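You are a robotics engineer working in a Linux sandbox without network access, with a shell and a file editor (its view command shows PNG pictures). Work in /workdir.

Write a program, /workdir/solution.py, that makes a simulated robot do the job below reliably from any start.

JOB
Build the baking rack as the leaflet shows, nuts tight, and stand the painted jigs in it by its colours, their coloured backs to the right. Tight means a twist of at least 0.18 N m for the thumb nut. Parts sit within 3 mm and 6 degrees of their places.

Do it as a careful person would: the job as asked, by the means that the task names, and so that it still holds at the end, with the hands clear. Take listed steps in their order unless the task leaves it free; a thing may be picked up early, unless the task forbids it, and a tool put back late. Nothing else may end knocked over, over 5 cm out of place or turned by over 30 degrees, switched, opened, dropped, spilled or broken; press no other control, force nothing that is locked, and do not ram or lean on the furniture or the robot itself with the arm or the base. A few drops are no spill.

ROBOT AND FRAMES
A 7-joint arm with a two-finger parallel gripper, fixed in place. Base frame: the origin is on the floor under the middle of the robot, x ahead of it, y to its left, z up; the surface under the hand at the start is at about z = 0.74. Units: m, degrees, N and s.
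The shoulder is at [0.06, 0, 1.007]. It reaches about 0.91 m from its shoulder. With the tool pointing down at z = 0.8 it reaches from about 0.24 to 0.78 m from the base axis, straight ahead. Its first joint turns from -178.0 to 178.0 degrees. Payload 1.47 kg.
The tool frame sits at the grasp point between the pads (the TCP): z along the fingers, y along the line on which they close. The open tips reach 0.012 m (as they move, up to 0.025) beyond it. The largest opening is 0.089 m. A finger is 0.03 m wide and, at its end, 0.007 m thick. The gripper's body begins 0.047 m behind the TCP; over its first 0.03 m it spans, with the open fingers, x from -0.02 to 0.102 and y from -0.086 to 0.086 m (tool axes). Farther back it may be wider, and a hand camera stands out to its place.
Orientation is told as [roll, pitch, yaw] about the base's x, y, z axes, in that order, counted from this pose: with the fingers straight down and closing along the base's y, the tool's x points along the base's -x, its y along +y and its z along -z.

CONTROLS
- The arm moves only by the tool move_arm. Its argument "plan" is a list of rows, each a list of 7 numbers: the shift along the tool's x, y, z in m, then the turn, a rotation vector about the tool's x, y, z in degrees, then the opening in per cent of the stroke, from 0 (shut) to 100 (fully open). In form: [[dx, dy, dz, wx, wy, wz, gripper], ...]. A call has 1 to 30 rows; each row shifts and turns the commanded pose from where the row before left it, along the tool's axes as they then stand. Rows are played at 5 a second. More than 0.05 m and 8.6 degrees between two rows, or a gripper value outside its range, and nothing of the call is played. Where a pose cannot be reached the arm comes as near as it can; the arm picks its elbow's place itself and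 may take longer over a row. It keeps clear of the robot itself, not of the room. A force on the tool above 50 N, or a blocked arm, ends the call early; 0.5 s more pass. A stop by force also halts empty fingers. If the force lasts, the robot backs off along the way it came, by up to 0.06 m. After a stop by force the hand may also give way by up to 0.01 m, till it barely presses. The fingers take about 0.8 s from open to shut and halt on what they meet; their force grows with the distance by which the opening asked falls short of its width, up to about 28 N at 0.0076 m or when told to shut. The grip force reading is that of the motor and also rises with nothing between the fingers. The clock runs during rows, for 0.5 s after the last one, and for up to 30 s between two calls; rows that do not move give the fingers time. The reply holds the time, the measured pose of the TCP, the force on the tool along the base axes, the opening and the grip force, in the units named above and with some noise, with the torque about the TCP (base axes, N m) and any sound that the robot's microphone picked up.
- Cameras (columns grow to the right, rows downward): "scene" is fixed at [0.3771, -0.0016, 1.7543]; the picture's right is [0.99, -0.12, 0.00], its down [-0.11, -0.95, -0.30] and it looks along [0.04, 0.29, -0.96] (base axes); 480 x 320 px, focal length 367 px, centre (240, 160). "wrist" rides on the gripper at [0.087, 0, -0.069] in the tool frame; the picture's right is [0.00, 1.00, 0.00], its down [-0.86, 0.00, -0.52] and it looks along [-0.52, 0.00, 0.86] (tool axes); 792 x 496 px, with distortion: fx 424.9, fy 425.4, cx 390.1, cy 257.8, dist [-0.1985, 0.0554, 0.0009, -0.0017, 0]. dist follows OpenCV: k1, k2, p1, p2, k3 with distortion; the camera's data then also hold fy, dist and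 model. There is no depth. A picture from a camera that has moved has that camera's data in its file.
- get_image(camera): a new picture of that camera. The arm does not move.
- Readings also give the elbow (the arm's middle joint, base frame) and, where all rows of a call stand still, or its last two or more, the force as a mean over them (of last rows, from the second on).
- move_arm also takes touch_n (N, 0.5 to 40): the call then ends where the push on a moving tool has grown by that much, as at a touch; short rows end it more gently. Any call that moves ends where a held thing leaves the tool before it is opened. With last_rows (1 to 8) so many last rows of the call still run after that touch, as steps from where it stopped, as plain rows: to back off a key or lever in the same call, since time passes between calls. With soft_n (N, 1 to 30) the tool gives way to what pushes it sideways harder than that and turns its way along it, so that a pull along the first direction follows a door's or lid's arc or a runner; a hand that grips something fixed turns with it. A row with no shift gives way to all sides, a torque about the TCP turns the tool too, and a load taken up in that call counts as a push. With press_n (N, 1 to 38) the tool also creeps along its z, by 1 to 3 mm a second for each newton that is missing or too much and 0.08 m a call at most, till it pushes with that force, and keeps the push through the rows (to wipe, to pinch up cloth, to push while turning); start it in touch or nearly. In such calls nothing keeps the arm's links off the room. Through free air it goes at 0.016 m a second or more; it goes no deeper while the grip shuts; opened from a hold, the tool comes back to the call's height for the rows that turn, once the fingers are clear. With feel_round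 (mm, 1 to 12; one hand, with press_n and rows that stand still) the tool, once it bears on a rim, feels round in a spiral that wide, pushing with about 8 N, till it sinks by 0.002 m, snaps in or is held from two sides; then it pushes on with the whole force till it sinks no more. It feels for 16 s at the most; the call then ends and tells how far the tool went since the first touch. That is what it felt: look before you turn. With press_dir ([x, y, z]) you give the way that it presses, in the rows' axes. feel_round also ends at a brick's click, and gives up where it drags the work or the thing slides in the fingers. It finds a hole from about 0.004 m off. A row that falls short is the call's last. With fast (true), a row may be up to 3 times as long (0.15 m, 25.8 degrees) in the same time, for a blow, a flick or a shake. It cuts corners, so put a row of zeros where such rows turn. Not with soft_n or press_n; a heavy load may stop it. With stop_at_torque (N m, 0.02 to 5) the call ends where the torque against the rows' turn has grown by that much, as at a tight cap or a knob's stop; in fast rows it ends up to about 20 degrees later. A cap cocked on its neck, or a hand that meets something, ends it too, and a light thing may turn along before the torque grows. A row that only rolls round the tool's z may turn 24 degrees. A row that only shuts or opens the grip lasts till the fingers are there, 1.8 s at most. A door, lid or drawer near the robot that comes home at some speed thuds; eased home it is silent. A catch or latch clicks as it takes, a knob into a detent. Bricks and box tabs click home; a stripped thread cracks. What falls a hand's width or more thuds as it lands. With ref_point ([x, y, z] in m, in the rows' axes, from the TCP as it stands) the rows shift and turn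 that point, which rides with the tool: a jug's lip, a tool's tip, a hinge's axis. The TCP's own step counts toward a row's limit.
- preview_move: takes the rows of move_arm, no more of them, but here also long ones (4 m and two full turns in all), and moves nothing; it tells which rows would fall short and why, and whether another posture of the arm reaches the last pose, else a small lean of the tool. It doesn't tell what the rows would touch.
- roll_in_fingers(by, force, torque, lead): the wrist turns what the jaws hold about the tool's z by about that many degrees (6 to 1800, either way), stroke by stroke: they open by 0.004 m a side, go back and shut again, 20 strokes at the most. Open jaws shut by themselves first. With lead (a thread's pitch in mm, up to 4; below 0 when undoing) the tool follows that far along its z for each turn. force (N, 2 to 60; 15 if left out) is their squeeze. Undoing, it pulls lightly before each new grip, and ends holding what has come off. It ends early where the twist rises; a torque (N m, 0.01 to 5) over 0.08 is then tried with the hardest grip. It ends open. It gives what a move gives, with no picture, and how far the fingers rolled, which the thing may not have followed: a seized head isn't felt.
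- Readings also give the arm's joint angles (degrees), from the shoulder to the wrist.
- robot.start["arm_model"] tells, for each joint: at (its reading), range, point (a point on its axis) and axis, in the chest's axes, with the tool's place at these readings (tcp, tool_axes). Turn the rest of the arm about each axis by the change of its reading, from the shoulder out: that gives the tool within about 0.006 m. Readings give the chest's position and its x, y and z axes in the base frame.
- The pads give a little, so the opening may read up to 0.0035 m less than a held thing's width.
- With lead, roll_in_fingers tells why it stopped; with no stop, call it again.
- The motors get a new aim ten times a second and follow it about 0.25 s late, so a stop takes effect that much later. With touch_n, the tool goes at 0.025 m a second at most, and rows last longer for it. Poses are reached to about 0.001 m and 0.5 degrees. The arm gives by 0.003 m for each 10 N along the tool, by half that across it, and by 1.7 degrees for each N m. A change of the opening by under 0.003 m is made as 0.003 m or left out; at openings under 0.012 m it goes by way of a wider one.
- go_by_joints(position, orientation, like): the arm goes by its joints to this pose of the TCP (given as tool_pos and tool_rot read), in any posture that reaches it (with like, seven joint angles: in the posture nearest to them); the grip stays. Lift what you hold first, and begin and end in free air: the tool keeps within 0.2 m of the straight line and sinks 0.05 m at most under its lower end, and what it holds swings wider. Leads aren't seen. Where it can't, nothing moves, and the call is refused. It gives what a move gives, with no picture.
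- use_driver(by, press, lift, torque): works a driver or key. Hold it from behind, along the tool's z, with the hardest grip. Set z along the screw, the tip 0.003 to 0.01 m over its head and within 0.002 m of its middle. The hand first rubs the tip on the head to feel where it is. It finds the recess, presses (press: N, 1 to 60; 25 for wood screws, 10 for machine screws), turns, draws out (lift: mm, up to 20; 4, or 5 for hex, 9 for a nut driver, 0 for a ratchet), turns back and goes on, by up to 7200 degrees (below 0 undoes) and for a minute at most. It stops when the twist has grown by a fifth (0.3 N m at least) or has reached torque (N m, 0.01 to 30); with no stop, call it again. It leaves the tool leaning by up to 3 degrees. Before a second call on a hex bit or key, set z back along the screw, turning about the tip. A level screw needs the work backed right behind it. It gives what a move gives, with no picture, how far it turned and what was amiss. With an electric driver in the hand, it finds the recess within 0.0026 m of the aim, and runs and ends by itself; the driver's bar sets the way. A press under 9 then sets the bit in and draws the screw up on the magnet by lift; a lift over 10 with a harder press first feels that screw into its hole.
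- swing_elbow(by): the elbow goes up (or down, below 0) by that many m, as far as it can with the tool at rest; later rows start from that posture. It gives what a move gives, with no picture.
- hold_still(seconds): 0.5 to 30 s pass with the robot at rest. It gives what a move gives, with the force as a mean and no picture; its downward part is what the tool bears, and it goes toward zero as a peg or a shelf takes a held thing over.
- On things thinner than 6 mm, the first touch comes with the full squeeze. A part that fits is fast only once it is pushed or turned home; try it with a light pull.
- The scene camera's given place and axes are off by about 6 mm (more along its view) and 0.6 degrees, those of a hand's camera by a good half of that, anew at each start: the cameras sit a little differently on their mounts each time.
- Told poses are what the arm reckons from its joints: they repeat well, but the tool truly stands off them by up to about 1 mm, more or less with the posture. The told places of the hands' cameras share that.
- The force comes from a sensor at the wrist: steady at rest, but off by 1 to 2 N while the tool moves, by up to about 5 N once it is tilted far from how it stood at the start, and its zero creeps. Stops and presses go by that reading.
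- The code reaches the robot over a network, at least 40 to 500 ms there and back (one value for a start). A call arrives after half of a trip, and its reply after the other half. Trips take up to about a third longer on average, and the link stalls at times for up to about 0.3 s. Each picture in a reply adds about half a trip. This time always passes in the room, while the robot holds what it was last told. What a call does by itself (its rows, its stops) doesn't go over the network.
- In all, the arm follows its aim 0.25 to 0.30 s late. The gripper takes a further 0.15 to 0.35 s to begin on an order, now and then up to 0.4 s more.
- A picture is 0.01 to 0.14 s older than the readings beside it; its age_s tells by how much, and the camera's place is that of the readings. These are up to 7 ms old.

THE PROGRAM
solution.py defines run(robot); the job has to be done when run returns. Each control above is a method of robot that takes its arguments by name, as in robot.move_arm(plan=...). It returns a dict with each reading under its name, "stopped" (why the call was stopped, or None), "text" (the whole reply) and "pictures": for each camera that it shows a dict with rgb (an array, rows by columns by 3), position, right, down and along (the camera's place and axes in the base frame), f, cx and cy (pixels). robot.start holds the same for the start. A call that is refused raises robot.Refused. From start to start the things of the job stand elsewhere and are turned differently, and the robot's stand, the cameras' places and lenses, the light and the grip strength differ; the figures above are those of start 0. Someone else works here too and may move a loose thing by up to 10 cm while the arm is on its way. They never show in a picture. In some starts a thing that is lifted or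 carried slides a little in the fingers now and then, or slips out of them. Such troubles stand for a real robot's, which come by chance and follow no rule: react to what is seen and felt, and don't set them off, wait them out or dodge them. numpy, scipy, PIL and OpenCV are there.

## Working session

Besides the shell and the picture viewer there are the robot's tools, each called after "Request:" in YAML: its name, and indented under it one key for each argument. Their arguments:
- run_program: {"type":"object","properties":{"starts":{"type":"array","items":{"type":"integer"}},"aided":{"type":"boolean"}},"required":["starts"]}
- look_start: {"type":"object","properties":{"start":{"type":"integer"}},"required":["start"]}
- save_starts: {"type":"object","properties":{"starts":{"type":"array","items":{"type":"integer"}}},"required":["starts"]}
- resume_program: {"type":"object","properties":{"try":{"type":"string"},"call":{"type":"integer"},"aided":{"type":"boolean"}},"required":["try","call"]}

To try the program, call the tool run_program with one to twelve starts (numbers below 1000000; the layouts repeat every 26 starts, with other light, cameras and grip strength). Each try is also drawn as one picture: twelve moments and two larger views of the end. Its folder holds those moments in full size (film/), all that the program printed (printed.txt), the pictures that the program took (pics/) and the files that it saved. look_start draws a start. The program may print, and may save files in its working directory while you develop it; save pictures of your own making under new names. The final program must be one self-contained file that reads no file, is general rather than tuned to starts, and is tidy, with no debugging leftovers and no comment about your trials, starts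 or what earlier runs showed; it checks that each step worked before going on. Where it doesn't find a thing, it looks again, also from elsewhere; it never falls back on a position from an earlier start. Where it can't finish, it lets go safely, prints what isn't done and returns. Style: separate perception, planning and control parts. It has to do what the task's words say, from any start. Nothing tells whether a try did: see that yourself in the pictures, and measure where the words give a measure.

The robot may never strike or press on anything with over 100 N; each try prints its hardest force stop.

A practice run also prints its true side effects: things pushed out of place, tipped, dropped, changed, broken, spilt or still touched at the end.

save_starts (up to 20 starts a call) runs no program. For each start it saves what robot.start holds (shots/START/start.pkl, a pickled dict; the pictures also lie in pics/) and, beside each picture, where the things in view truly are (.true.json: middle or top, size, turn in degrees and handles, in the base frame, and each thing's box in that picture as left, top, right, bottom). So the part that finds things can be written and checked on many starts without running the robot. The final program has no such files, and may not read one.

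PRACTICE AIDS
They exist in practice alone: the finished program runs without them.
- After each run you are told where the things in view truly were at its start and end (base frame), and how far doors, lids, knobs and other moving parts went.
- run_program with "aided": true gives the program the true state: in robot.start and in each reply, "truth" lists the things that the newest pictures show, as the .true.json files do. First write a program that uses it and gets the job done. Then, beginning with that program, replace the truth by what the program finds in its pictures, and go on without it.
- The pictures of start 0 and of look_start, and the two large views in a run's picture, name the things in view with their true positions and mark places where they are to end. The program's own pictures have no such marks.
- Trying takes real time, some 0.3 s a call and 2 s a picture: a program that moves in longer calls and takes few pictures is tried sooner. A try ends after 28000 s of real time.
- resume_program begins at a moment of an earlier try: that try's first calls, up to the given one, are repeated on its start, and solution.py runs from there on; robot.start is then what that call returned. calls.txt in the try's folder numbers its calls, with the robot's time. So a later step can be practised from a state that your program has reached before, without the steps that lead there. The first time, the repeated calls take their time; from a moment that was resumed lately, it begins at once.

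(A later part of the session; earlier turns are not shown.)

```bash
cd /workdir && cat src/00_head.py src/10_geometry.py src/20_shapes.py src/30_labeller.py
```

```text
"""Builds the baking rack and stands the painted jigs in it.

Perception: a small network labels the pixels of the wrist camera's pictures, and models of the
parts are fitted to the labelled regions.
Planning: grasps, places and routes are enumerated and tried against the arm's reach and the things
that were seen.
Control: guarded moves pick each part up, seat it and check the result.

Lengths are in metres unless they are marked as millimetres; angles are in degrees. A pose is a
4 x 4 matrix.
"""

import base64
import itertools
from dataclasses import dataclass, field

import cv2
import numpy as np
from scipy.spatial import KDTree
from scipy.spatial.transform import Rotation

# ======================================================================================
# Geometry
# ======================================================================================

MM = 1e-3
X, Y, Z = np.eye(3)
TOOL_DOWN = np.diag([-1.0, 1.0, -1.0])      # the tool's axes at roll = pitch = yaw = 0


def unit(v):
    v = np.asarray(v, float)
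    return v / np.maximum(np.linalg.norm(v, axis=-1, keepdims=True), 1e-12)


def rot(axis, degrees):
    return cv2.Rodrigues(unit(axis) * np.radians(degrees))[0]


def rotvec(R):
    return Rotation.from_matrix(R).as_rotvec()


def pose(R=None, p=(0, 0, 0)):
    T = np.eye(4)
    if R is not None:
        T[:3, :3] = R
    T[:3, 3] = p
    return T


def flat_pose(x, y, z, yaw):
    return pose(rot(Z, yaw), (x, y, z))


def inverse(T):
    return pose(T[:3, :3].T, -T[:3, :3].T @ T[:3, 3])


def apply(T, points):
    return np.asarray(points) @ T[:3, :3].T + T[:3, 3]


def shifted(T, offset):
    return pose(T[:3, :3], T[:3, 3] + offset)


def twist(step):
    """The small motion (shift, rotation vector) as a pose."""
    return pose(cv2.Rodrigues(np.array(step[3:6], float))[0], step[:3])


def axes_from(z, x):
    """The rotation whose z axis is z and whose x axis is as near to x as can be."""
    z = unit(z)
    y = unit(np.cross(z, x))
    return np.column_stack([np.cross(y, z), y, z])


def angle_between(a, b):
    return np.degrees(np.arccos(np.clip(unit(a) @ unit(b), -1, 1)))


def heading(v):
    return np.degrees(np.arctan2(v[1], v[0]))


def direction(degrees):
    return np.array([np.cos(np.radians(degrees)), np.sin(np.radians(degrees)), 0.0])


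def distance(a, b):
    return float(np.linalg.norm(np.asarray(a) - b))


def turn_between(A, B):
    return np.degrees(np.linalg.norm(rotvec(A[:3, :3].T @ B[:3, :3])))


def blend(A, B, share):
    turn = Rotation.from_rotvec(share * rotvec(A[:3, :3].T @ B[:3, :3])).as_matrix()
    return pose(A[:3, :3] @ turn, A[:3, 3] + share * (B[:3, 3] - A[:3, 3]))
# ======================================================================================
# Models of the things (dimensions in millimetres)
# ======================================================================================

# What a pixel can show, one bit each.
(FLOOR, TABLE, WOOD, PAPER, PLATE, HOLDER_TOP, BAR_TOP, FLANK, HOLE, STUD, BRASS, BRASS_END, KNURL,
 NUT_TOP, BELLY, EYE, WIRE, BLUE, BRONZE, PINK, GREEN, FINGER) = (1 << bit for bit in range(22))
COLOURS = {"blue": BLUE, "bronze": BRONZE, "pink": PINK, "green": GREEN}
PAINT = BLUE | BRONZE | PINK | GREEN

PLATE_HEIGHT = 8
STUD_X = 106
BAR_HEIGHT, EAR_THICKNESS, BAR_WIDTH = 28, 10, 18
BAR_SLOTS = (-72, -36, 0, 36, 72)
HOLDER_HEIGHT = 30
HOLDER_SLOTS = tuple(itertools.product((-22, 22), (-92, -46, 0, 46, 92)))
NUT_HEIGHT, NUT_WIDTH = 15, 25
SPACER_WIDTH = 14
JIG_THICKNESS = 12
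JIG_HEAD = np.array([-4.5, 0, 23]) * MM          # where a jig's head is thickest
JIG_HOOK = np.array([4, 0, -38.5]) * MM          # the lowest point of its hook
JIG_IN_SLOT = pose(rot(Y, -7), np.array([-9, 0, 14]) * MM)     # seen from the mouth of the slot


def circle(radius, z, centre=(0, 0), count=20):
    angles = np.arange(count) * 2 * np.pi / count
    return np.column_stack([centre[0] + radius * np.cos(angles),
                            centre[1] + radius * np.sin(angles), np.full(count, z)])


def rectangle(half_x, half_y, z, centre=(0, 0)):
    return np.array([[centre[0] + a * half_x, centre[1] + b * half_y, z]
                     for a, b in ((1, -1), (1, 1), (-1, 1), (-1, -1))], float)


class Shape:
    """A surface of labelled faces. The labels in `body` together make up its silhouette."""

    def __init__(self, name, body=0):
        self.name, self.body = name, body
        self.faces, self.face_labels, self.edges = [], [], []
        self.boxes = []                           # (pose, half sizes) of its large blocks
        self.wire = np.zeros((0, 3))

    def loft(self, rings, labels):
        """Joins rings that run anticlockwise, from the bottom to the top."""
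        rings = np.array(rings, float) * MM
        rows, count = len(rings) - 1, rings.shape[1]
        labels = np.broadcast_to(np.reshape(labels, (rows, -1)), (rows, count))
        onward = np.roll(rings, -1, axis=1)
        quads = np.stack([rings[:-1], onward[:-1], onward[1:], rings[1:]], axis=2)
        normals = unit(np.cross(quads[:, :, 2] - quads[:, :, 0], quads[:, :, 3] - quads[:, :, 1]))
        self.faces += list(quads.reshape(-1, 4, 3))
        self.face_labels += list(labels.ravel())

        def side(i, j):
            return normals[i, j], labels[i, j], quads[i, j].mean(axis=0)

        for i, j in itertools.product(range(rows), range(count)):
            self.edges.append((rings[i, j], rings[i + 1, j], side(i, j), side(i, j - 1)))
            if i:
                self.edges.append((rings[i, j], onward[i, j], side(i, j), side(i - 1, j)))
        return self

    def block(self, half_x, half_y, bottom, top, top_label, side_label=0):
        self.solid((0, 0, (bottom + top) / 2), (half_x, half_y, (top - bottom) / 2))
        return self.loft([rectangle(0, 0, bottom), rectangle(half_x, half_y, bottom),
                          rectangle(half_x, half_y, top), rectangle(0, 0, top)],
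                         [side_label, side_label, top_label])

    def solid(self, centre, half_sizes, turn=None):
        self.boxes.append((pose(turn, np.array(centre) * MM), np.array(half_sizes) * MM))
        return self

    def lathe(self, profile, labels, centre=(0, 0), count=20):
        return self.loft([circle(radius, z, centre, count) for radius, z in profile], labels)

    def patch(self, rim, label, hole=False):
        """A flat outline that has `label` inside it or, if it is a hole, around it."""
        rim = np.array(rim, float) * MM
        middle = rim.mean(axis=0)
        normal = unit(np.cross(rim[1] - rim[0], rim[2] - rim[1]))
        for a, b in zip(rim, np.roll(rim, -1, axis=0)):
            toward = a + b - middle if hole else middle
            self.edges.append((a, b, (normal, label, toward), (normal, 0, toward)))
        return self

    def finish(self, spacing):
        """Samples the edges for fitting, the faces for searching and both for collision checks."""
        starts, ends = (np.array([edge[k] for edge in self.edges]) for k in (0, 1))
        normals, labels, middles = (np.array([[edge[2][k], edge[3][k]] for edge in self.edges])
                                    for k in range(3))
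        counts = np.ceil(np.linalg.norm(ends - starts, axis=1) / (spacing * MM) - 1e-6).astype(int)
        index = np.repeat(np.arange(len(counts)), counts)
        shares = np.concatenate([(np.arange(n) + 0.5) / n for n in counts if n])
        self.points = starts[index] + (ends - starts)[index] * shares[:, None]
        self.tangents = unit(ends - starts)[index]
        self.normals, self.labels = normals[index], labels[index]
        self.inward = unit(middles[index] - self.points[:, None])

        cloud = np.vstack([self.points, self.wire])
        self.cloud = cloud[np.unique(np.round(cloud / (2 * MM)), axis=0, return_index=True)[1]]

        faces, rng = np.array(self.faces), np.random.default_rng(0)
        areas = np.cross(faces[:, 2] - faces[:, 0], faces[:, 3] - faces[:, 1])
        sizes = np.cumsum(np.linalg.norm(areas, axis=1))
        index = np.searchsorted(sizes, (np.arange(100) + 0.5) / 100 * sizes[-1])
        self.marks = np.einsum("nk,nki->ni", rng.dirichlet(np.ones(4), 100), faces[index])
        self.mark_normals, self.mark_labels = unit(areas[index]), np.array(self.face_labels)[index]
        return self

    def outline(self, eye):
        """The edge samples at which a region ends, seen from `eye`.

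        Gives their points, their tangents, the directions into the region and its labels."""
        facing = np.einsum("nki,ni->nk", self.normals, unit(eye - self.points))
        side = np.argmax(np.where(self.labels != 0, facing, -1), axis=1)
        index = np.arange(len(side))
        labels, near, far = self.labels[index, side], facing[index, side], facing[index, 1 - side]
        silhouette = (near > 0) & (far <= 0)
        border = (near > 0.15) & (far > 0) & (self.labels[:, 0] != self.labels[:, 1])
        keep = (silhouette | border) & (labels != 0)
        labels = np.where(silhouette & ((labels & self.body) != 0), self.body, labels)
        along = np.diff(self.wire, axis=0)
        return (np.vstack([self.points[keep], self.wire[1:] - along / 2]),
                np.vstack([self.tangents[keep], unit(along)]),
                np.vstack([self.inward[index, side][keep], np.tile([0.6, 0.8, 0], (len(along), 1))]),
                np.concatenate([labels[keep], np.full(len(along), WIRE)]))


def make_stand():
    """x runs to the right and y to the rear, where the long studs are."""
    shape = Shape("stand").block(124.8, 62.3, 0, 7.7, PLATE)
    for x, (y, top) in itertools.product((-STUD_X, STUD_X), ((36, 78), (-36, 52.2))):
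        shape.lathe([(2.9, 8), (2.9, top - 1), (1.9, top), (0, top)], [STUD] * 3, (x, y), 10)
    return shape.finish(3)


def make_bar():
    shape = Shape("bar").block(118, 9.1, BAR_HEIGHT - EAR_THICKNESS, BAR_HEIGHT, BAR_TOP)
    shape.block(92.5, 9.1, 0, BAR_HEIGHT - EAR_THICKNESS, 0)
    for x in (-STUD_X, STUD_X):
        shape.patch(circle(3.45, BAR_HEIGHT, (x, 0), 12), BAR_TOP, hole=True)
    for x in BAR_SLOTS:
        shape.patch(rectangle(12, 2.9, BAR_HEIGHT, (x, 0)), BAR_TOP, hole=True)
    return shape.finish(3)


def make_holder():
    shape = Shape("holder").block(43.1, 110.1, 0, 30.2, HOLDER_TOP)
    for centre in HOLDER_SLOTS:
        shape.patch(rectangle(12, 2.9, 30.2, centre), HOLDER_TOP, hole=True)
    return shape.finish(3)


def make_peg_board():
    shape = Shape("peg board", WOOD).block(53, 114.5, 0, 12, WOOD, WOOD)
    for centre in itertools.product((-25, 25), (-84, -28, 28, 84)):
        shape.lathe([(2.5, 12), (2.5, 19), (0, 19)], [0, 0], centre, 6)
    return shape.finish(3)


def make_other_board():
    """The board of the other job; what stands on it counts as one block."""
    shape = Shape("other board", WOOD).block(64, 125.5, 0, 12, WOOD, WOOD)
    return shape.block(48, 108, 12, 55, 0).finish(3)


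def make_leaflet():
    """Its foot lies along x, and it leans back toward y."""
    lean = rot(X, 60)
    sheet = rectangle(210, 150, 0, (0, 156)) @ lean.T
    shape = Shape("leaflet").patch(sheet, PAPER).loft([sheet, sheet * 0 + sheet.mean(axis=0)], [0])
    shape.solid(lean @ (0, 156, -3), (211, 156, 3), lean)
    return shape.solid(lean @ (620, 156, -3), (210, 156, 3), lean).finish(5)


def make_spacer(name, length):
    end = length / 2 - 0.2
    profile = [(0, -end), (3.2, -end), (7.05, -end), (7.05, end), (3.2, end), (0, end)]
    shape = Shape(name, BRASS | BRASS_END | HOLE)
    shape.length = length
    return shape.lathe(profile, [HOLE, BRASS_END, BRASS, BRASS_END, HOLE]).finish(2)


def make_nut():
    profile = [(0, -7.4), (2.9, -7.4), (7, -7.4), (7, -2.1), (12.1, -2.1), (12.4, -1.5),
               (12.4, 6.8), (12.1, 7.4), (2.9, 7.4), (0, 7.4)]
    shape = Shape("nut", KNURL | NUT_TOP | HOLE)
    shape.length = NUT_HEIGHT
    return shape.lathe(profile, [HOLE] + [KNURL] * 6 + [NUT_TOP, HOLE], count=24).finish(2.5)


def make_jig():
    """z runs from the hook to the nose, x from the white belly to the coloured back."""
    sections = [                                 # z, back, belly, half thickness, paint line
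        (-8.2, -4.2, -4.2, 0, -4.2), (-8.2, -2.1, -6.3, 2.1, -4.2), (-6.7, -1.3, -7.1, 2.9, -4.2),
        (-0.5, -1.4, -7, 2.8, -4.2), (0.5, -0.9, -7.5, 3, -4.2), (5, 1.8, -10.3, 4.3, -4.6),
        (10, 3.55, -12.6, 5.4, -5.3), (16, 5, -14.7, 5.9, -5.8), (22, 6.2, -15.4, 6.1, -5.9),
        (27, 7.05, -14.2, 6, -5.1), (31, 7, -11.5, 5.4, -3.5), (35, 6.6, -6.8, 4.2, -0.8),
        (38.3, 5.2, -1.3, 2.2, 2.4), (40, 3.25, 3.25, 0, 3.25)]
    rings = []
    for z, back, belly, thickness, line in sections:
        middle, half = (back + belly) / 2, (back - belly) / 2
        edge = np.arccos((line - middle) / max(half, 1e-3))
        angles = np.concatenate([np.linspace(-edge, edge, 11)[:-1],
                                 np.linspace(edge, 2 * np.pi - edge, 11)[:-1]])
        rings.append(np.column_stack([middle + half * np.cos(angles), thickness * np.sin(angles),
                                      np.full(20, z)]))
    labels = np.full((len(rings) - 1, 20), PAINT)
    labels[4:, 10:] = BELLY
    shape = Shape("jig", PAINT | BELLY | EYE).loft(rings, labels)
    for turn in (-90, 90):
        shape.patch(circle(3.4, 5.9, count=10) @ rot(X, turn).T + (0, 0, 28.9), EYE)
    bend = np.radians(np.linspace(180, 360, 12))
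    shape.wire = MM * np.vstack([
        np.linspace((-4.2, 0, -9), (-4.4, 0, -29.5), 10)[:-1],
        np.column_stack([4 + 8.4 * np.cos(bend), 0 * bend, -29.5 + 8.4 * np.sin(bend)]),
        np.linspace((12.4, 0, -29.5), (12.4, 0, -15), 7)[1:]])
    return shape.finish(2.5)


def fingertip(opening):
    """How far the fingers reach beyond the TCP."""
    return float(np.interp(opening, (0.02, 0.03, 0.04, 0.053, 0.07, 0.089),
                           (0.025, 0.0246, 0.0237, 0.0217, 0.018, 0.012)))


def make_open_fingers():
    """The tips of the fully opened fingers, in the tool's frame."""
    shape = Shape("fingers", FINGER)
    for side in (0, 180):
        rings = [rectangle(half, depth, y, (0, -middle)) @ (rot(Z, side) @ rot(X, -90)).T
                 for half, depth, middle, y in ((0, 0, -7, 44.4), (14.3, 17, -6.8, 44.4),
                                                (14.7, 17, -6.1, 46.6), (14.7, 17, -6.1, 52.2),
                                                (0, 0, -7, 52.2))]
        shape.loft(rings, [FINGER] * 4)
    shape.edges = [edge for edge in shape.edges if max(edge[0][2], edge[1][2]) > 0]
    return shape.finish(1.5)


STAND, BAR, HOLDER, PEG_BOARD = make_stand(), make_bar(), make_holder(), make_peg_board()
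OTHER_BOARD, LEAFLET, OPEN_FINGERS = make_other_board(), make_leaflet(), make_open_fingers()
LONG_SPACER, SHORT_SPACER = make_spacer("long spacer", 50), make_spacer("short spacer", 24)
NUT, JIG = make_nut(), make_jig()
SMALL_PARTS = (LONG_SPACER, SHORT_SPACER, NUT, JIG)


@dataclass(eq=False)
class Thing:
    shape: Shape
    pose: np.ndarray
    colour: str = ""
    views: list = field(default_factory=list)     # the pictures that show it where it now is

    @property
    def name(self):
        return f"{self.colour} {self.shape.name}".strip()

    @property
    def centre(self):
        return apply(self.pose, JIG_HEAD) if self.shape is JIG else self.pose[:3, 3]

    @property
    def boxes(self):
        return [(self.pose @ place, half) for place, half in self.shape.boxes]


# ======================================================================================
# Perception: what each pixel shows
# ======================================================================================

class PixelLabeller:
    """A small U-Net. Its weights are packed in LABELLER_WEIGHTS at the end of this file."""

    WIDTHS = (8, 16, 24, 28, 28)
    HEAD, LABELS = 16, 22

    def __init__(self):
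        widths = self.WIDTHS
        sizes = [("first", 27, widths[0])]
        for k in (1, 2, 3, 4):
            sizes += [(f"down{k}", 4 * widths[k - 1], widths[k]),
                      (f"encode{k}", 9 * widths[k], widths[k])]
        for k in (3, 2, 1):
            sizes += [(f"up{k}", widths[k + 1], widths[k]), (f"decode{k}", 9 * widths[k], widths[k])]
        sizes += [("spread", widths[1], 4 * self.HEAD), ("detail", widths[0], self.HEAD),
                  ("last", self.HEAD, self.LABELS)]
        data, at, self.layers = base64.b85decode("".join(LABELLER_WEIGHTS.split())), 0, {}
        for name, inputs, outputs in sizes:
            steps = np.frombuffer(data, np.int8, inputs * outputs, at).reshape(inputs, outputs)
            scale, bias = np.frombuffer(data, "<f2", 2 * outputs, at + steps.size).reshape(2, -1)
            self.layers[name] = steps * scale.astype(np.float32), bias.astype(np.float32)
            at += steps.size + 4 * outputs

    def mix(self, x, name):
        weights, bias = self.layers[name]
        return (x.reshape(-1, x.shape[2]) @ weights + bias).reshape(*x.shape[:2], -1)

    def convolve(self, x, name):
        weights, bias = self.layers[name]
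        height, width, depth = x.shape
        x = np.pad(x, ((1, 1), (1, 1), (0, 0)))
        rows = np.concatenate([x[:, k:k + width] for k in range(3)], axis=2).reshape(-1, 3 * depth)
        parts = (rows[k * width:(k + height) * width] @ part
                 for k, part in enumerate(weights.reshape(3, 3 * depth, -1)))
        return sum(parts, bias).reshape(height, width, -1)

    def block(self, x, name):
        x = np.maximum(x, 0)
        return np.maximum(x + self.convolve(x, name), 0)

    def __call__(self, rgb):
        """The two likeliest labels of each pixel (as bit numbers), and the share of the first."""
        height, width = rgb.shape[:2]
        padded = np.pad(rgb, ((0, -height % 16), (0, -width % 16), (0, 0)), "edge")
        red, green, blue = np.log(padded.astype(np.float32) + 16).transpose(2, 0, 1)
        x = np.dstack([(red + green + blue) / 2 - 6.9, 2 * (red - blue) - 0.5,
                       3 * (2 * green - red - blue)])
        levels = [np.maximum(self.convolve(x, "first"), 0)]
        for k in (1, 2, 3, 4):
            x = levels[-1]
            x = np.concatenate([x[i::2, j::2] for i in (0, 1) for j in (0, 1)], axis=2)
            levels.append(self.block(self.mix(x, f"down{k}"), f"encode{k}"))
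        x = levels[4]
        for k in (3, 2, 1):
            x = self.block(self.mix(x, f"up{k}").repeat(2, 0).repeat(2, 1) + levels[k], f"decode{k}")

        result = np.zeros((3, *padded.shape[:2]), np.uint8)
        for top in range(0, len(x), 8):
            rows = slice(2 * top, 2 * top + 16)
            band = self.mix(x[top:top + 8], "spread").reshape(8, -1, 2, 2 * self.HEAD)
            band = band.transpose(0, 2, 1, 3).reshape(16, -1, self.HEAD)
            scores = self.mix(np.maximum(band + self.mix(levels[0][rows], "detail"), 0), "last")
            first = scores.argmax(axis=2)[..., None]
            best = np.take_along_axis(scores, first, 2)
            np.put_along_axis(scores, first, -np.inf, 2)
            second = scores.argmax(axis=2)[..., None]
            share = 255 / (1 + np.exp(np.take_along_axis(scores, second, 2) - best))
            result[:, rows] = first[..., 0], second[..., 0], share[..., 0]
        return result[:, :height, :width]
```

```bash
cd /workdir && cat src/35_views.py src/40_search.py
```

```text
# ======================================================================================
# Perception: pictures and the fitting of models to them
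# ======================================================================================

def told_tool_pose(reading):
    turn = Rotation.from_euler("xyz", reading["tool_rot"], degrees=True).as_matrix()
    return pose(turn @ TOOL_DOWN, reading["tool_pos"])


def told_camera_pose(picture):
    return pose(axes_from(picture["along"], picture["right"]), picture["position"])


class WristCamera:
    """The lens, the told place on the hand, and how far the camera truly sits off that place."""

    def __init__(self, start):
        picture = start["pictures"]["wrist"]
        self.size = np.array(picture["rgb"].shape[1::-1])
        self.focal = np.array([picture["f"], picture.get("fy", picture["f"])])
        self.centre = np.array([picture["cx"], picture["cy"]])
        self.distortion = np.array(picture.get("dist", np.zeros(5)), float)
        self.mount = inverse(told_tool_pose(start)) @ told_camera_pose(picture)
        self.correction = np.eye(4)
        self.labeller = PixelLabeller()

    def project(self, points):
        """The pixels of points in the camera's frame, and whether they lie in the picture."""
        k1, k2, p1, p2, k3 = self.distortion
        depth = np.maximum(points[..., 2], 1e-3)
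        x, y = points[..., 0] / depth, points[..., 1] / depth
        square = np.minimum(x * x + y * y, 4)
        scale = 1 + square * (k1 + square * (k2 + square * k3))
        u = (x * scale + 2 * p1 * x * y + p2 * (square + 2 * x * x)) * self.focal[0] + self.centre[0]
        v = (y * scale + p1 * (square + 2 * y * y) + 2 * p2 * x * y) * self.focal[1] + self.centre[1]
        inside = (depth > 0.03) & (u > 3) & (v > 3) & (u < self.size[0] - 4) & (v < self.size[1] - 4)
        return np.stack([u, v], axis=-1), inside

    def ray(self, pixel):
        matrix = np.array([[self.focal[0], 0, self.centre[0]], [0, self.focal[1], self.centre[1]],
                           [0, 0, 1]])
        flat = cv2.undistortPoints(np.array([[pixel]], float), matrix, self.distortion)
        return np.append(flat.ravel(), 1)


class View:
    """One labelled picture."""

    def __init__(self, camera, picture):
        self.camera = camera
        self.told = told_camera_pose(picture)
        self.tool = self.told @ inverse(camera.mount)
        self.labels = camera.labeller(picture["rgb"])

    @property
    def pose(self):
        return self.told @ self.camera.correction

    @property
    def eye(self):
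        return self.pose[:3, 3]

    def project(self, points):
        return self.camera.project(apply(inverse(self.pose), points))

    def region(self, labels):
        """Where the picture shows one of the labels."""
        return ((labels >> np.arange(32)) & 1).astype(np.uint8)[self.labels[0]]

    def label_at(self, pixels):
        column, row = np.moveaxis(np.clip(pixels + 0.5, 0, self.camera.size - 1).astype(int), -1, 0)
        return 1 << self.labels[0][row, column].astype(int)

    def belief(self, labels, pixels):
        """How likely it is that these places, between pixels too, show one of the labels."""
        pixels = np.clip(pixels, 0, self.camera.size - 1.001)
        corner = pixels.astype(int)
        part, total = pixels - corner, 0
        for i, j in itertools.product((0, 1), repeat=2):
            first, second, share = self.labels[:, corner[..., 1] + j, corner[..., 0] + i]
            value = ((labels >> first) & 1) * share + ((labels >> second) & 1) * (255 - share)
            total = total + value * np.abs((1 - i - part[..., 0]) * (1 - j - part[..., 1]))
        return total / 255

    def unhidden(self, points, boxes):
        """The pixels of the points, and which of them neither a block nor a finger hides."""
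        pixels, seen = self.project(points)
        seen &= self.label_at(pixels) != FINGER
        for place, half in boxes:
            start, ends = apply(inverse(place), self.eye), apply(inverse(place), points)
            step = np.where(np.abs(ends - start) < 1e-9, 1e-9, ends - start)
            inner = half - 1 * MM
            low, high = (-inner - start) / step, (inner - start) / step
            enter, leave = np.minimum(low, high).max(axis=-1), np.maximum(low, high).min(axis=-1)
            seen &= ~((enter < leave) & (enter < 1) & (leave > 0))
        return pixels, seen


@dataclass
class Evidence:
    """How the edges in the pictures bear on a pose."""
    normal: np.ndarray = field(default_factory=lambda: np.zeros((6, 6)))    # of least squares
    pull: np.ndarray = field(default_factory=lambda: np.zeros(6))
    seen: float = 0                               # edge samples in plain view
    support: float = 0                            # those that were found, less those refuted

    def __add__(self, other):
        return Evidence(self.normal + other.normal, self.pull + other.pull, self.seen + other.seen,
                        self.support + other.support)

    @property
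    def quality(self):
        return self.support / (self.seen + 5)


def gather_evidence(view, shape, place, reach, boxes=()):
    """Looks for each edge of the shape up to `reach` pixels to either side of its place."""
    points, tangents, inward, labels = shape.outline(apply(inverse(place), view.eye))
    points, tangents, inward = apply(place, points), tangents @ place[:3, :3].T, inward @ place[:3, :3].T
    if shape is OPEN_FINGERS:
        pixels, seen = view.project(points)
    else:
        pixels, seen = view.unhidden(points, boxes)
    if not seen.any():
        return Evidence()
    points, pixels, labels = points[seen], pixels[seen], labels[seen]
    nudges = np.stack([tangents[seen], inward[seen], *np.tile(np.eye(3)[:, None], (1, len(points), 1))])
    moves = (view.project(points + 1e-5 * nudges)[0] - pixels) / 1e-5
    outward = unit(moves[0] @ np.array([[0, 1], [-1, 0]]))
    outward *= np.where((outward * moves[1]).sum(axis=1) > 0, -1, 1)[:, None]

    steps = np.arange(-reach - 2, reach + 3)
    line = pixels[:, None] + outward[:, None] * steps[:, None]
    belief = view.belief(labels[:, None], line)
    signal = np.where((labels == WIRE)[:, None], 3 * np.gradient(belief, axis=1), 2 * belief - 1)
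    before, after = signal[:, 1:-2], signal[:, 2:-1]
    strength = np.minimum(np.maximum(before, signal[:, :-3]), -np.minimum(after, signal[:, 3:]))
    crossing = (before > 0) & (after <= 0) & (strength > 0.2)
    if shape is not OPEN_FINGERS:
        crossing &= view.label_at(line[:, 3:]) != FINGER
    offsets = np.where(crossing, steps[1:-2] + before / np.maximum(before - after, 1e-6), 1e3)
    nearest = np.arange(len(points)), np.abs(offsets).argmin(axis=1)
    offset, strength = offsets[nearest], np.clip(strength[nearest], 0, 1) * crossing[nearest]

    slope = (moves[2:] * outward).sum(axis=2).T
    jacobian = np.hstack([slope, np.cross(points - place[:3, 3], slope)])
    weight = 0.2 * strength / (1 + (3 * offset / reach) ** 2) ** 2
    found = np.abs(offset) < np.maximum(1.3, 0.6 * MM * np.linalg.norm(slope, axis=1))
    refuted = ~found & (belief[:, reach] < 0.5) & (labels != WIRE)
    return Evidence(jacobian.T @ (jacobian * weight[:, None]), jacobian.T @ (weight * offset),
                    len(points), found.sum() - 0.5 * refuted.sum())


def trust(shift, turn, axes=np.eye(3)):
    """The weight of a belief about a pose that is good to these spreads along and about the axes."""
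    spreads = np.concatenate([np.broadcast_to(shift, 3), np.radians(np.broadcast_to(turn, 3))])
    both = np.kron(np.eye(2), axes)
    return both @ np.diag(spreads ** -2.0) @ both.T


def offset_between(place, origin):
    return np.concatenate([place[:3, 3] - origin[:3, 3], rotvec(place[:3, :3] @ origin[:3, :3].T)])


def stepped(place, step):
    return pose(twist(step)[:3, :3] @ place[:3, :3], place[:3, 3] + step[:3])


LOOSELY = trust(8 * MM, 20)
LEVEL = trust((15 * MM, 15 * MM, 1.5 * MM), (0.2, 0.2, 10))


def fit(views, shape, start, prior=LOOSELY, reaches=(8, 6, 4, 3, 3), boxes=(), weights=None):
    """The pose near `start` at which the shape's edges meet those in the views, and the evidence."""
    place, evidence = start, Evidence()
    for reach in reaches:
        parts = [gather_evidence(view, shape, place, reach, boxes) for view in views]
        evidence = sum(parts, Evidence())
        shares = np.ones(len(views)) if weights is None else weights
        normal = sum((share * part.normal for share, part in zip(shares, parts)), prior)
        pull = sum((share * part.pull for share, part in zip(shares, parts)),
                   -prior @ offset_between(place, start))
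        place = stepped(place, np.linalg.solve(normal, pull))
    return place, evidence


def calibrate(camera, views, things, reaches):
    """Finds how the camera truly sits on the hand, from the open fingers and from large things."""
    starts, size = [thing.pose for thing in things], 6 + 6 * len(things)
    mount_prior = trust(10 * MM, 0.6 if things else 0.01)
    for reach in reaches:
        normal, pull = np.zeros((size, size)), np.zeros(size)
        normal[:6, :6] = mount_prior
        pull[:6] = -mount_prior @ offset_between(camera.correction, np.eye(4))
        for view in views:
            sights = [(OPEN_FINGERS, view.tool, 0)]
            sights += [(thing.shape, thing.pose, 6 + 6 * k) for k, thing in enumerate(things)]
            for shape, place, column in sights:
                evidence = gather_evidence(view, shape, place, reach)
                axes = view.told[:3, :3]
                effect = np.zeros((6, size))      # on the thing's place as the camera sees it
                effect[:, :6] = -np.kron(np.eye(2), axes)
                effect[:3, 3:6] = -np.cross(axes.T, place[:3, 3] - view.eye).T
                if column:
                    effect[:, column:column + 6] = np.eye(6)
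                share = 1 if column else 1 / len(views)
                normal += share * effect.T @ evidence.normal @ effect
                pull += share * effect.T @ evidence.pull
        for k, (thing, start) in enumerate(zip(things, starts)):
            span = slice(6 + 6 * k, 12 + 6 * k)
            normal[span, span] += LEVEL
            pull[span] -= LEVEL @ offset_between(thing.pose, start)
        step = np.linalg.solve(normal, pull).reshape(-1, 6)
        camera.correction = stepped(camera.correction, step[0])
        for thing, own in zip(things, step[1:]):
            thing.pose = stepped(thing.pose, own)


# ======================================================================================
# Perception: finding things
# ======================================================================================

NOMINAL_TABLE_HEIGHT = 0.74
GOOD_FIT = 0.35                                   # the least quality of a fit that counts as found


class PlanMap:
    """How far the views agree that a level plane shows some labels: from -1 (no) to 1 (yes)."""

    CELL = 3 * MM

    def __init__(self, views, labels, height, centre, radius):
        steps = np.arange(-radius, radius, self.CELL)
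        self.origin = np.array([centre[0] - radius, centre[1] - radius, height])
        points = self.origin + np.dstack([*np.meshgrid(steps + radius, steps + radius),
                                          np.zeros((len(steps),) * 2)])
        total = weights = 0
        for view in views:
            pixels, seen = view.unhidden(points, ())
            total = total + seen * np.where(view.label_at(pixels) & labels, 1, -1)
            weights = weights + seen
        self.values = (total / (weights + 0.1)).astype(np.float32)

    def cell(self, point):
        column, row = np.round((point - self.origin)[:2] / self.CELL).astype(int)
        return np.clip(row, 0, len(self.values) - 1), np.clip(column, 0, len(self.values) - 1)

    def take_rectangle(self, length, width):
        """The pose and score of the best rectangle of that size, which then leaves the map."""
        size, best = len(self.values), (-np.inf,)
        inner = tuple(int(side / self.CELL / 2) * 2 + 1 for side in (length, width))
        outer = (inner[0] + 6, inner[1] + 6)
        for yaw in np.arange(0, 180, 2.0):
            turn = cv2.getRotationMatrix2D((size / 2, size / 2), yaw, 1)
            turned = cv2.warpAffine(self.values, turn, (size, size))
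            inside, both = (cv2.boxFilter(turned, -1, box, normalize=False) for box in (inner, outer))
            scores = inside / np.prod(inner) - 0.3 * (both - inside) / (np.prod(outer) - np.prod(inner))
            _, score, _, at = cv2.minMaxLoc(scores)
            if score > best[0]:
                best = score, yaw, cv2.invertAffineTransform(turn) @ (*at, 1)
        score, yaw, at = best
        corners = cv2.boxPoints((tuple(at), inner, yaw))
        cv2.fillConvexPoly(self.values, np.round(corners).astype(np.int32), -0.5)
        return flat_pose(*(self.origin + self.CELL * np.append(at, 0)), yaw), score


# The labels, height, length and width of the top by which a large thing is found.
TOPS = {STAND: (PLATE, 0.008, 0.25, 0.125), BAR: (BAR_TOP | HOLE, 0.028, 0.236, 0.018),
        HOLDER: (HOLDER_TOP | HOLE, 0.03, 0.22, 0.086), PEG_BOARD: (WOOD, 0.012, 0.229, 0.106),
        OTHER_BOARD: (WOOD, 0.012, 0.251, 0.128), LEAFLET: (PAPER, 0.005, 0.43, 0.04)}


def find_large(views, shape, table, centre, radius, tries=2):
    """The places of this shape on the table within `radius` of `centre`, the best fit first."""
    labels, height, length, width = TOPS[shape]
    plan = PlanMap(views, labels, table + height, centre, radius + length / 2)
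    found = []
    for _ in range(tries):
        top, score = plan.take_rectangle(length, width)
        if score < 0.1:
            break
        foot = shifted(top, -height * Z)
        turns = {STAND: (0, 180), LEAFLET: (0, 180), BAR: (0,)}.get(shape, (90,))
        lead = -0.02 * Y if shape is LEAFLET else np.zeros(3)
        fits = [fit(views, shape, foot @ pose(rot(Z, turn)) @ pose(p=lead), LEVEL, (16, 10, 6, 4, 3))
                for turn in turns]
        place, evidence = max(fits, key=lambda result: result[1].support)
        if evidence.quality > GOOD_FIT and distance(place[:2, 3], centre[:2]) < radius:
            found.append((evidence.quality, Thing(shape, place, views=list(views))))
    return [thing for _, thing in sorted(found, key=lambda pair: -pair[0])]


def match_faces(views, shape, turns, places, boxes):
    """For many poses at once: how much of the surface falls on pixels with its labels."""
    points = np.einsum("nij,kj->nki", turns, shape.marks) + places[:, None]
    normals = np.einsum("nij,kj->nki", turns, shape.mark_normals)
    scores = np.zeros(len(turns))
    for view in views:
        if view.unhidden(places[:1], boxes)[1][0]:
            pixels, seen = view.project(points)
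            labels = view.label_at(pixels)
            worth = np.select([labels & shape.mark_labels != 0, labels & (shape.body | FINGER) != 0],
                              [1, 0.1], -1)
            facing = np.maximum(normals @ unit(view.eye - places[0]), 0)
            scores += (worth * facing * seen).sum(axis=1)
    return scores


def search_pose(views, shape, point, boxes):
    """Finds the pose of a small part of which only a point within it is known."""
    rng = np.random.default_rng(0)
    anchor = JIG_HEAD if shape is JIG else np.zeros(3)
    turns = Rotation.random(700 if shape is JIG else 250, rng).as_matrix()
    anchors = np.tile(point, (len(turns), 1))
    if shape is LONG_SPACER:
        anchors[1:] += turns[1:, :, 2] * rng.uniform(-0.02, 0.02, (len(turns) - 1, 1))
    for spread in (1, 0.7, 0.45, 0.3, 0):
        scores = match_faces(views[:4], shape, turns, anchors - turns @ anchor, boxes)
        best = []
        for k in np.argsort(-scores)[:200]:
            axes = slice(None) if shape is JIG else slice(2, 3)
            if all(np.abs(turns[k] - turns[j])[:, axes].max() > 0.25 for j in best):
                best.append(k)
            if len(best) == 8:
                break
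        if spread:
            jitter = rng.normal(size=(len(best), 40, 6)) * spread
            jitter[:, 0] = 0
            anchors = (anchors[best, None] + 3.5 * MM * jitter[..., :3]).reshape(-1, 3)
            turns = (Rotation.from_rotvec(0.25 * jitter[..., 3:].reshape(-1, 3)).as_matrix()
                     @ np.repeat(turns[best], 40, axis=0))
    fits = [fit(views, shape, pose(turns[k], anchors[k] - turns[k] @ anchor), boxes=boxes)
            for k in best[:3]]
    return max(fits, key=lambda result: result[1].support)


def nearest_views(views, point, boxes, count=6):
    showing = [view for view in views if view.unhidden(point[None], boxes)[1][0]]
    return sorted(showing, key=lambda view: distance(view.eye, point))[:count]


def jig_colour(views, place):
    points = apply(place, JIG.marks[JIG.mark_labels == PAINT])
    labels = np.concatenate([view.label_at(view.project(points)[0]) for view in views])
    return max(COLOURS, key=lambda name: np.count_nonzero(labels == COLOURS[name]))


def cover(mask, view, thing):
    """Marks the pixels that a small part accounts for."""
    pixels, seen = view.project(apply(thing.pose, thing.shape.points[::2]))
    if seen.any():
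        hull = cv2.convexHull(np.round(pixels).astype(np.int32))
        cv2.fillConvexPoly(mask, hull, 1)
        cv2.polylines(mask, [hull], True, 1, 5)


KINDS = ((BRASS | BRASS_END, (LONG_SPACER, SHORT_SPACER)), (KNURL | NUT_TOP, (NUT,)),
         (PAINT | BELLY | EYE, (JIG,)))


def unexplained(view, labels, things):
    """Per pixel: 1 where it shows the labels, -1 where not, 0 where a known small part is."""
    known = np.zeros(view.labels.shape[1:], np.uint8)
    for thing in things:
        if thing.shape in SMALL_PARTS:
            cover(known, view, thing)
    region = cv2.morphologyEx(view.region(labels), cv2.MORPH_CLOSE, np.ones((9, 9), np.uint8))
    return np.where(known, 0, 2 * region.astype(np.int8) - 1).astype(np.int8)


def blob_rays(view, votes, table):
    """Points at all likely heights on the rays through the unexplained blobs of one view."""
    solid = cv2.morphologyEx((votes > 0).astype(np.uint8), cv2.MORPH_OPEN, np.ones((5, 5), np.uint8))
    _, _, stats, centroids = cv2.connectedComponentsWithStats(solid)
    heights = table + np.arange(0.005, 0.115, 0.003)
    rays = [view.pose[:3, :3] @ view.camera.ray(centroid)
            for centroid, area in zip(centroids[1:], stats[1:, cv2.CC_STAT_AREA]) if area > 60]
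    return [view.eye + ray * ((heights - view.eye[2]) / ray[2])[:, None] for ray in rays if ray[2] < 0]


def discover(views, things, table, allowed):
    """The small parts in the views that are not among `things`; `allowed` tests their places."""
    boxes = [box for thing in things for box in thing.boxes]
    found = []
    for labels, shapes in KINDS:
        refuted = []
        for _ in range(30):
            votes = [unexplained(view, labels, things + found) for view in views]
            rays = [ray for view, vote in zip(views, votes) for ray in blob_rays(view, vote, table)]
            if not rays:
                break
            points = np.vstack(rays)
            ayes = noes = 0
            for view, vote in zip(views, votes):
                pixels, seen = view.unhidden(points, boxes)
                soft = cv2.blur(vote.astype(np.float32), (13, 13))
                value = seen * cv2.remap(soft, pixels[None].astype(np.float32), None, 0)[0]
                ayes, noes = ayes + np.maximum(value, 0), noes + np.maximum(-value, 0)
            scores = np.where(allowed(points) & (ayes > 1.2), (ayes - 2 * noes) / (ayes + noes + 1), 0)
            for point in refuted:
                scores[np.linalg.norm(points - point, axis=1) < 0.015] = 0
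            if scores.max() < 0.15:
                break
            point = points[scores.argmax()]
            near = nearest_views(views, point, boxes)
            fits = [(shape, *search_pose(near, shape, point, boxes)) for shape in shapes]
            shape, place, evidence = max(fits, key=lambda result: result[2].support)
            thing = Thing(shape, place, jig_colour(near, place) if shape is JIG else "", near)
            apart = all(distance(thing.centre, other.centre) > 0.008 for other in things + found
                        if other.shape in SMALL_PARTS)
            if evidence.quality > GOOD_FIT and apart:
                found.append(thing)
            else:
                refuted.append(point)
    return found
```

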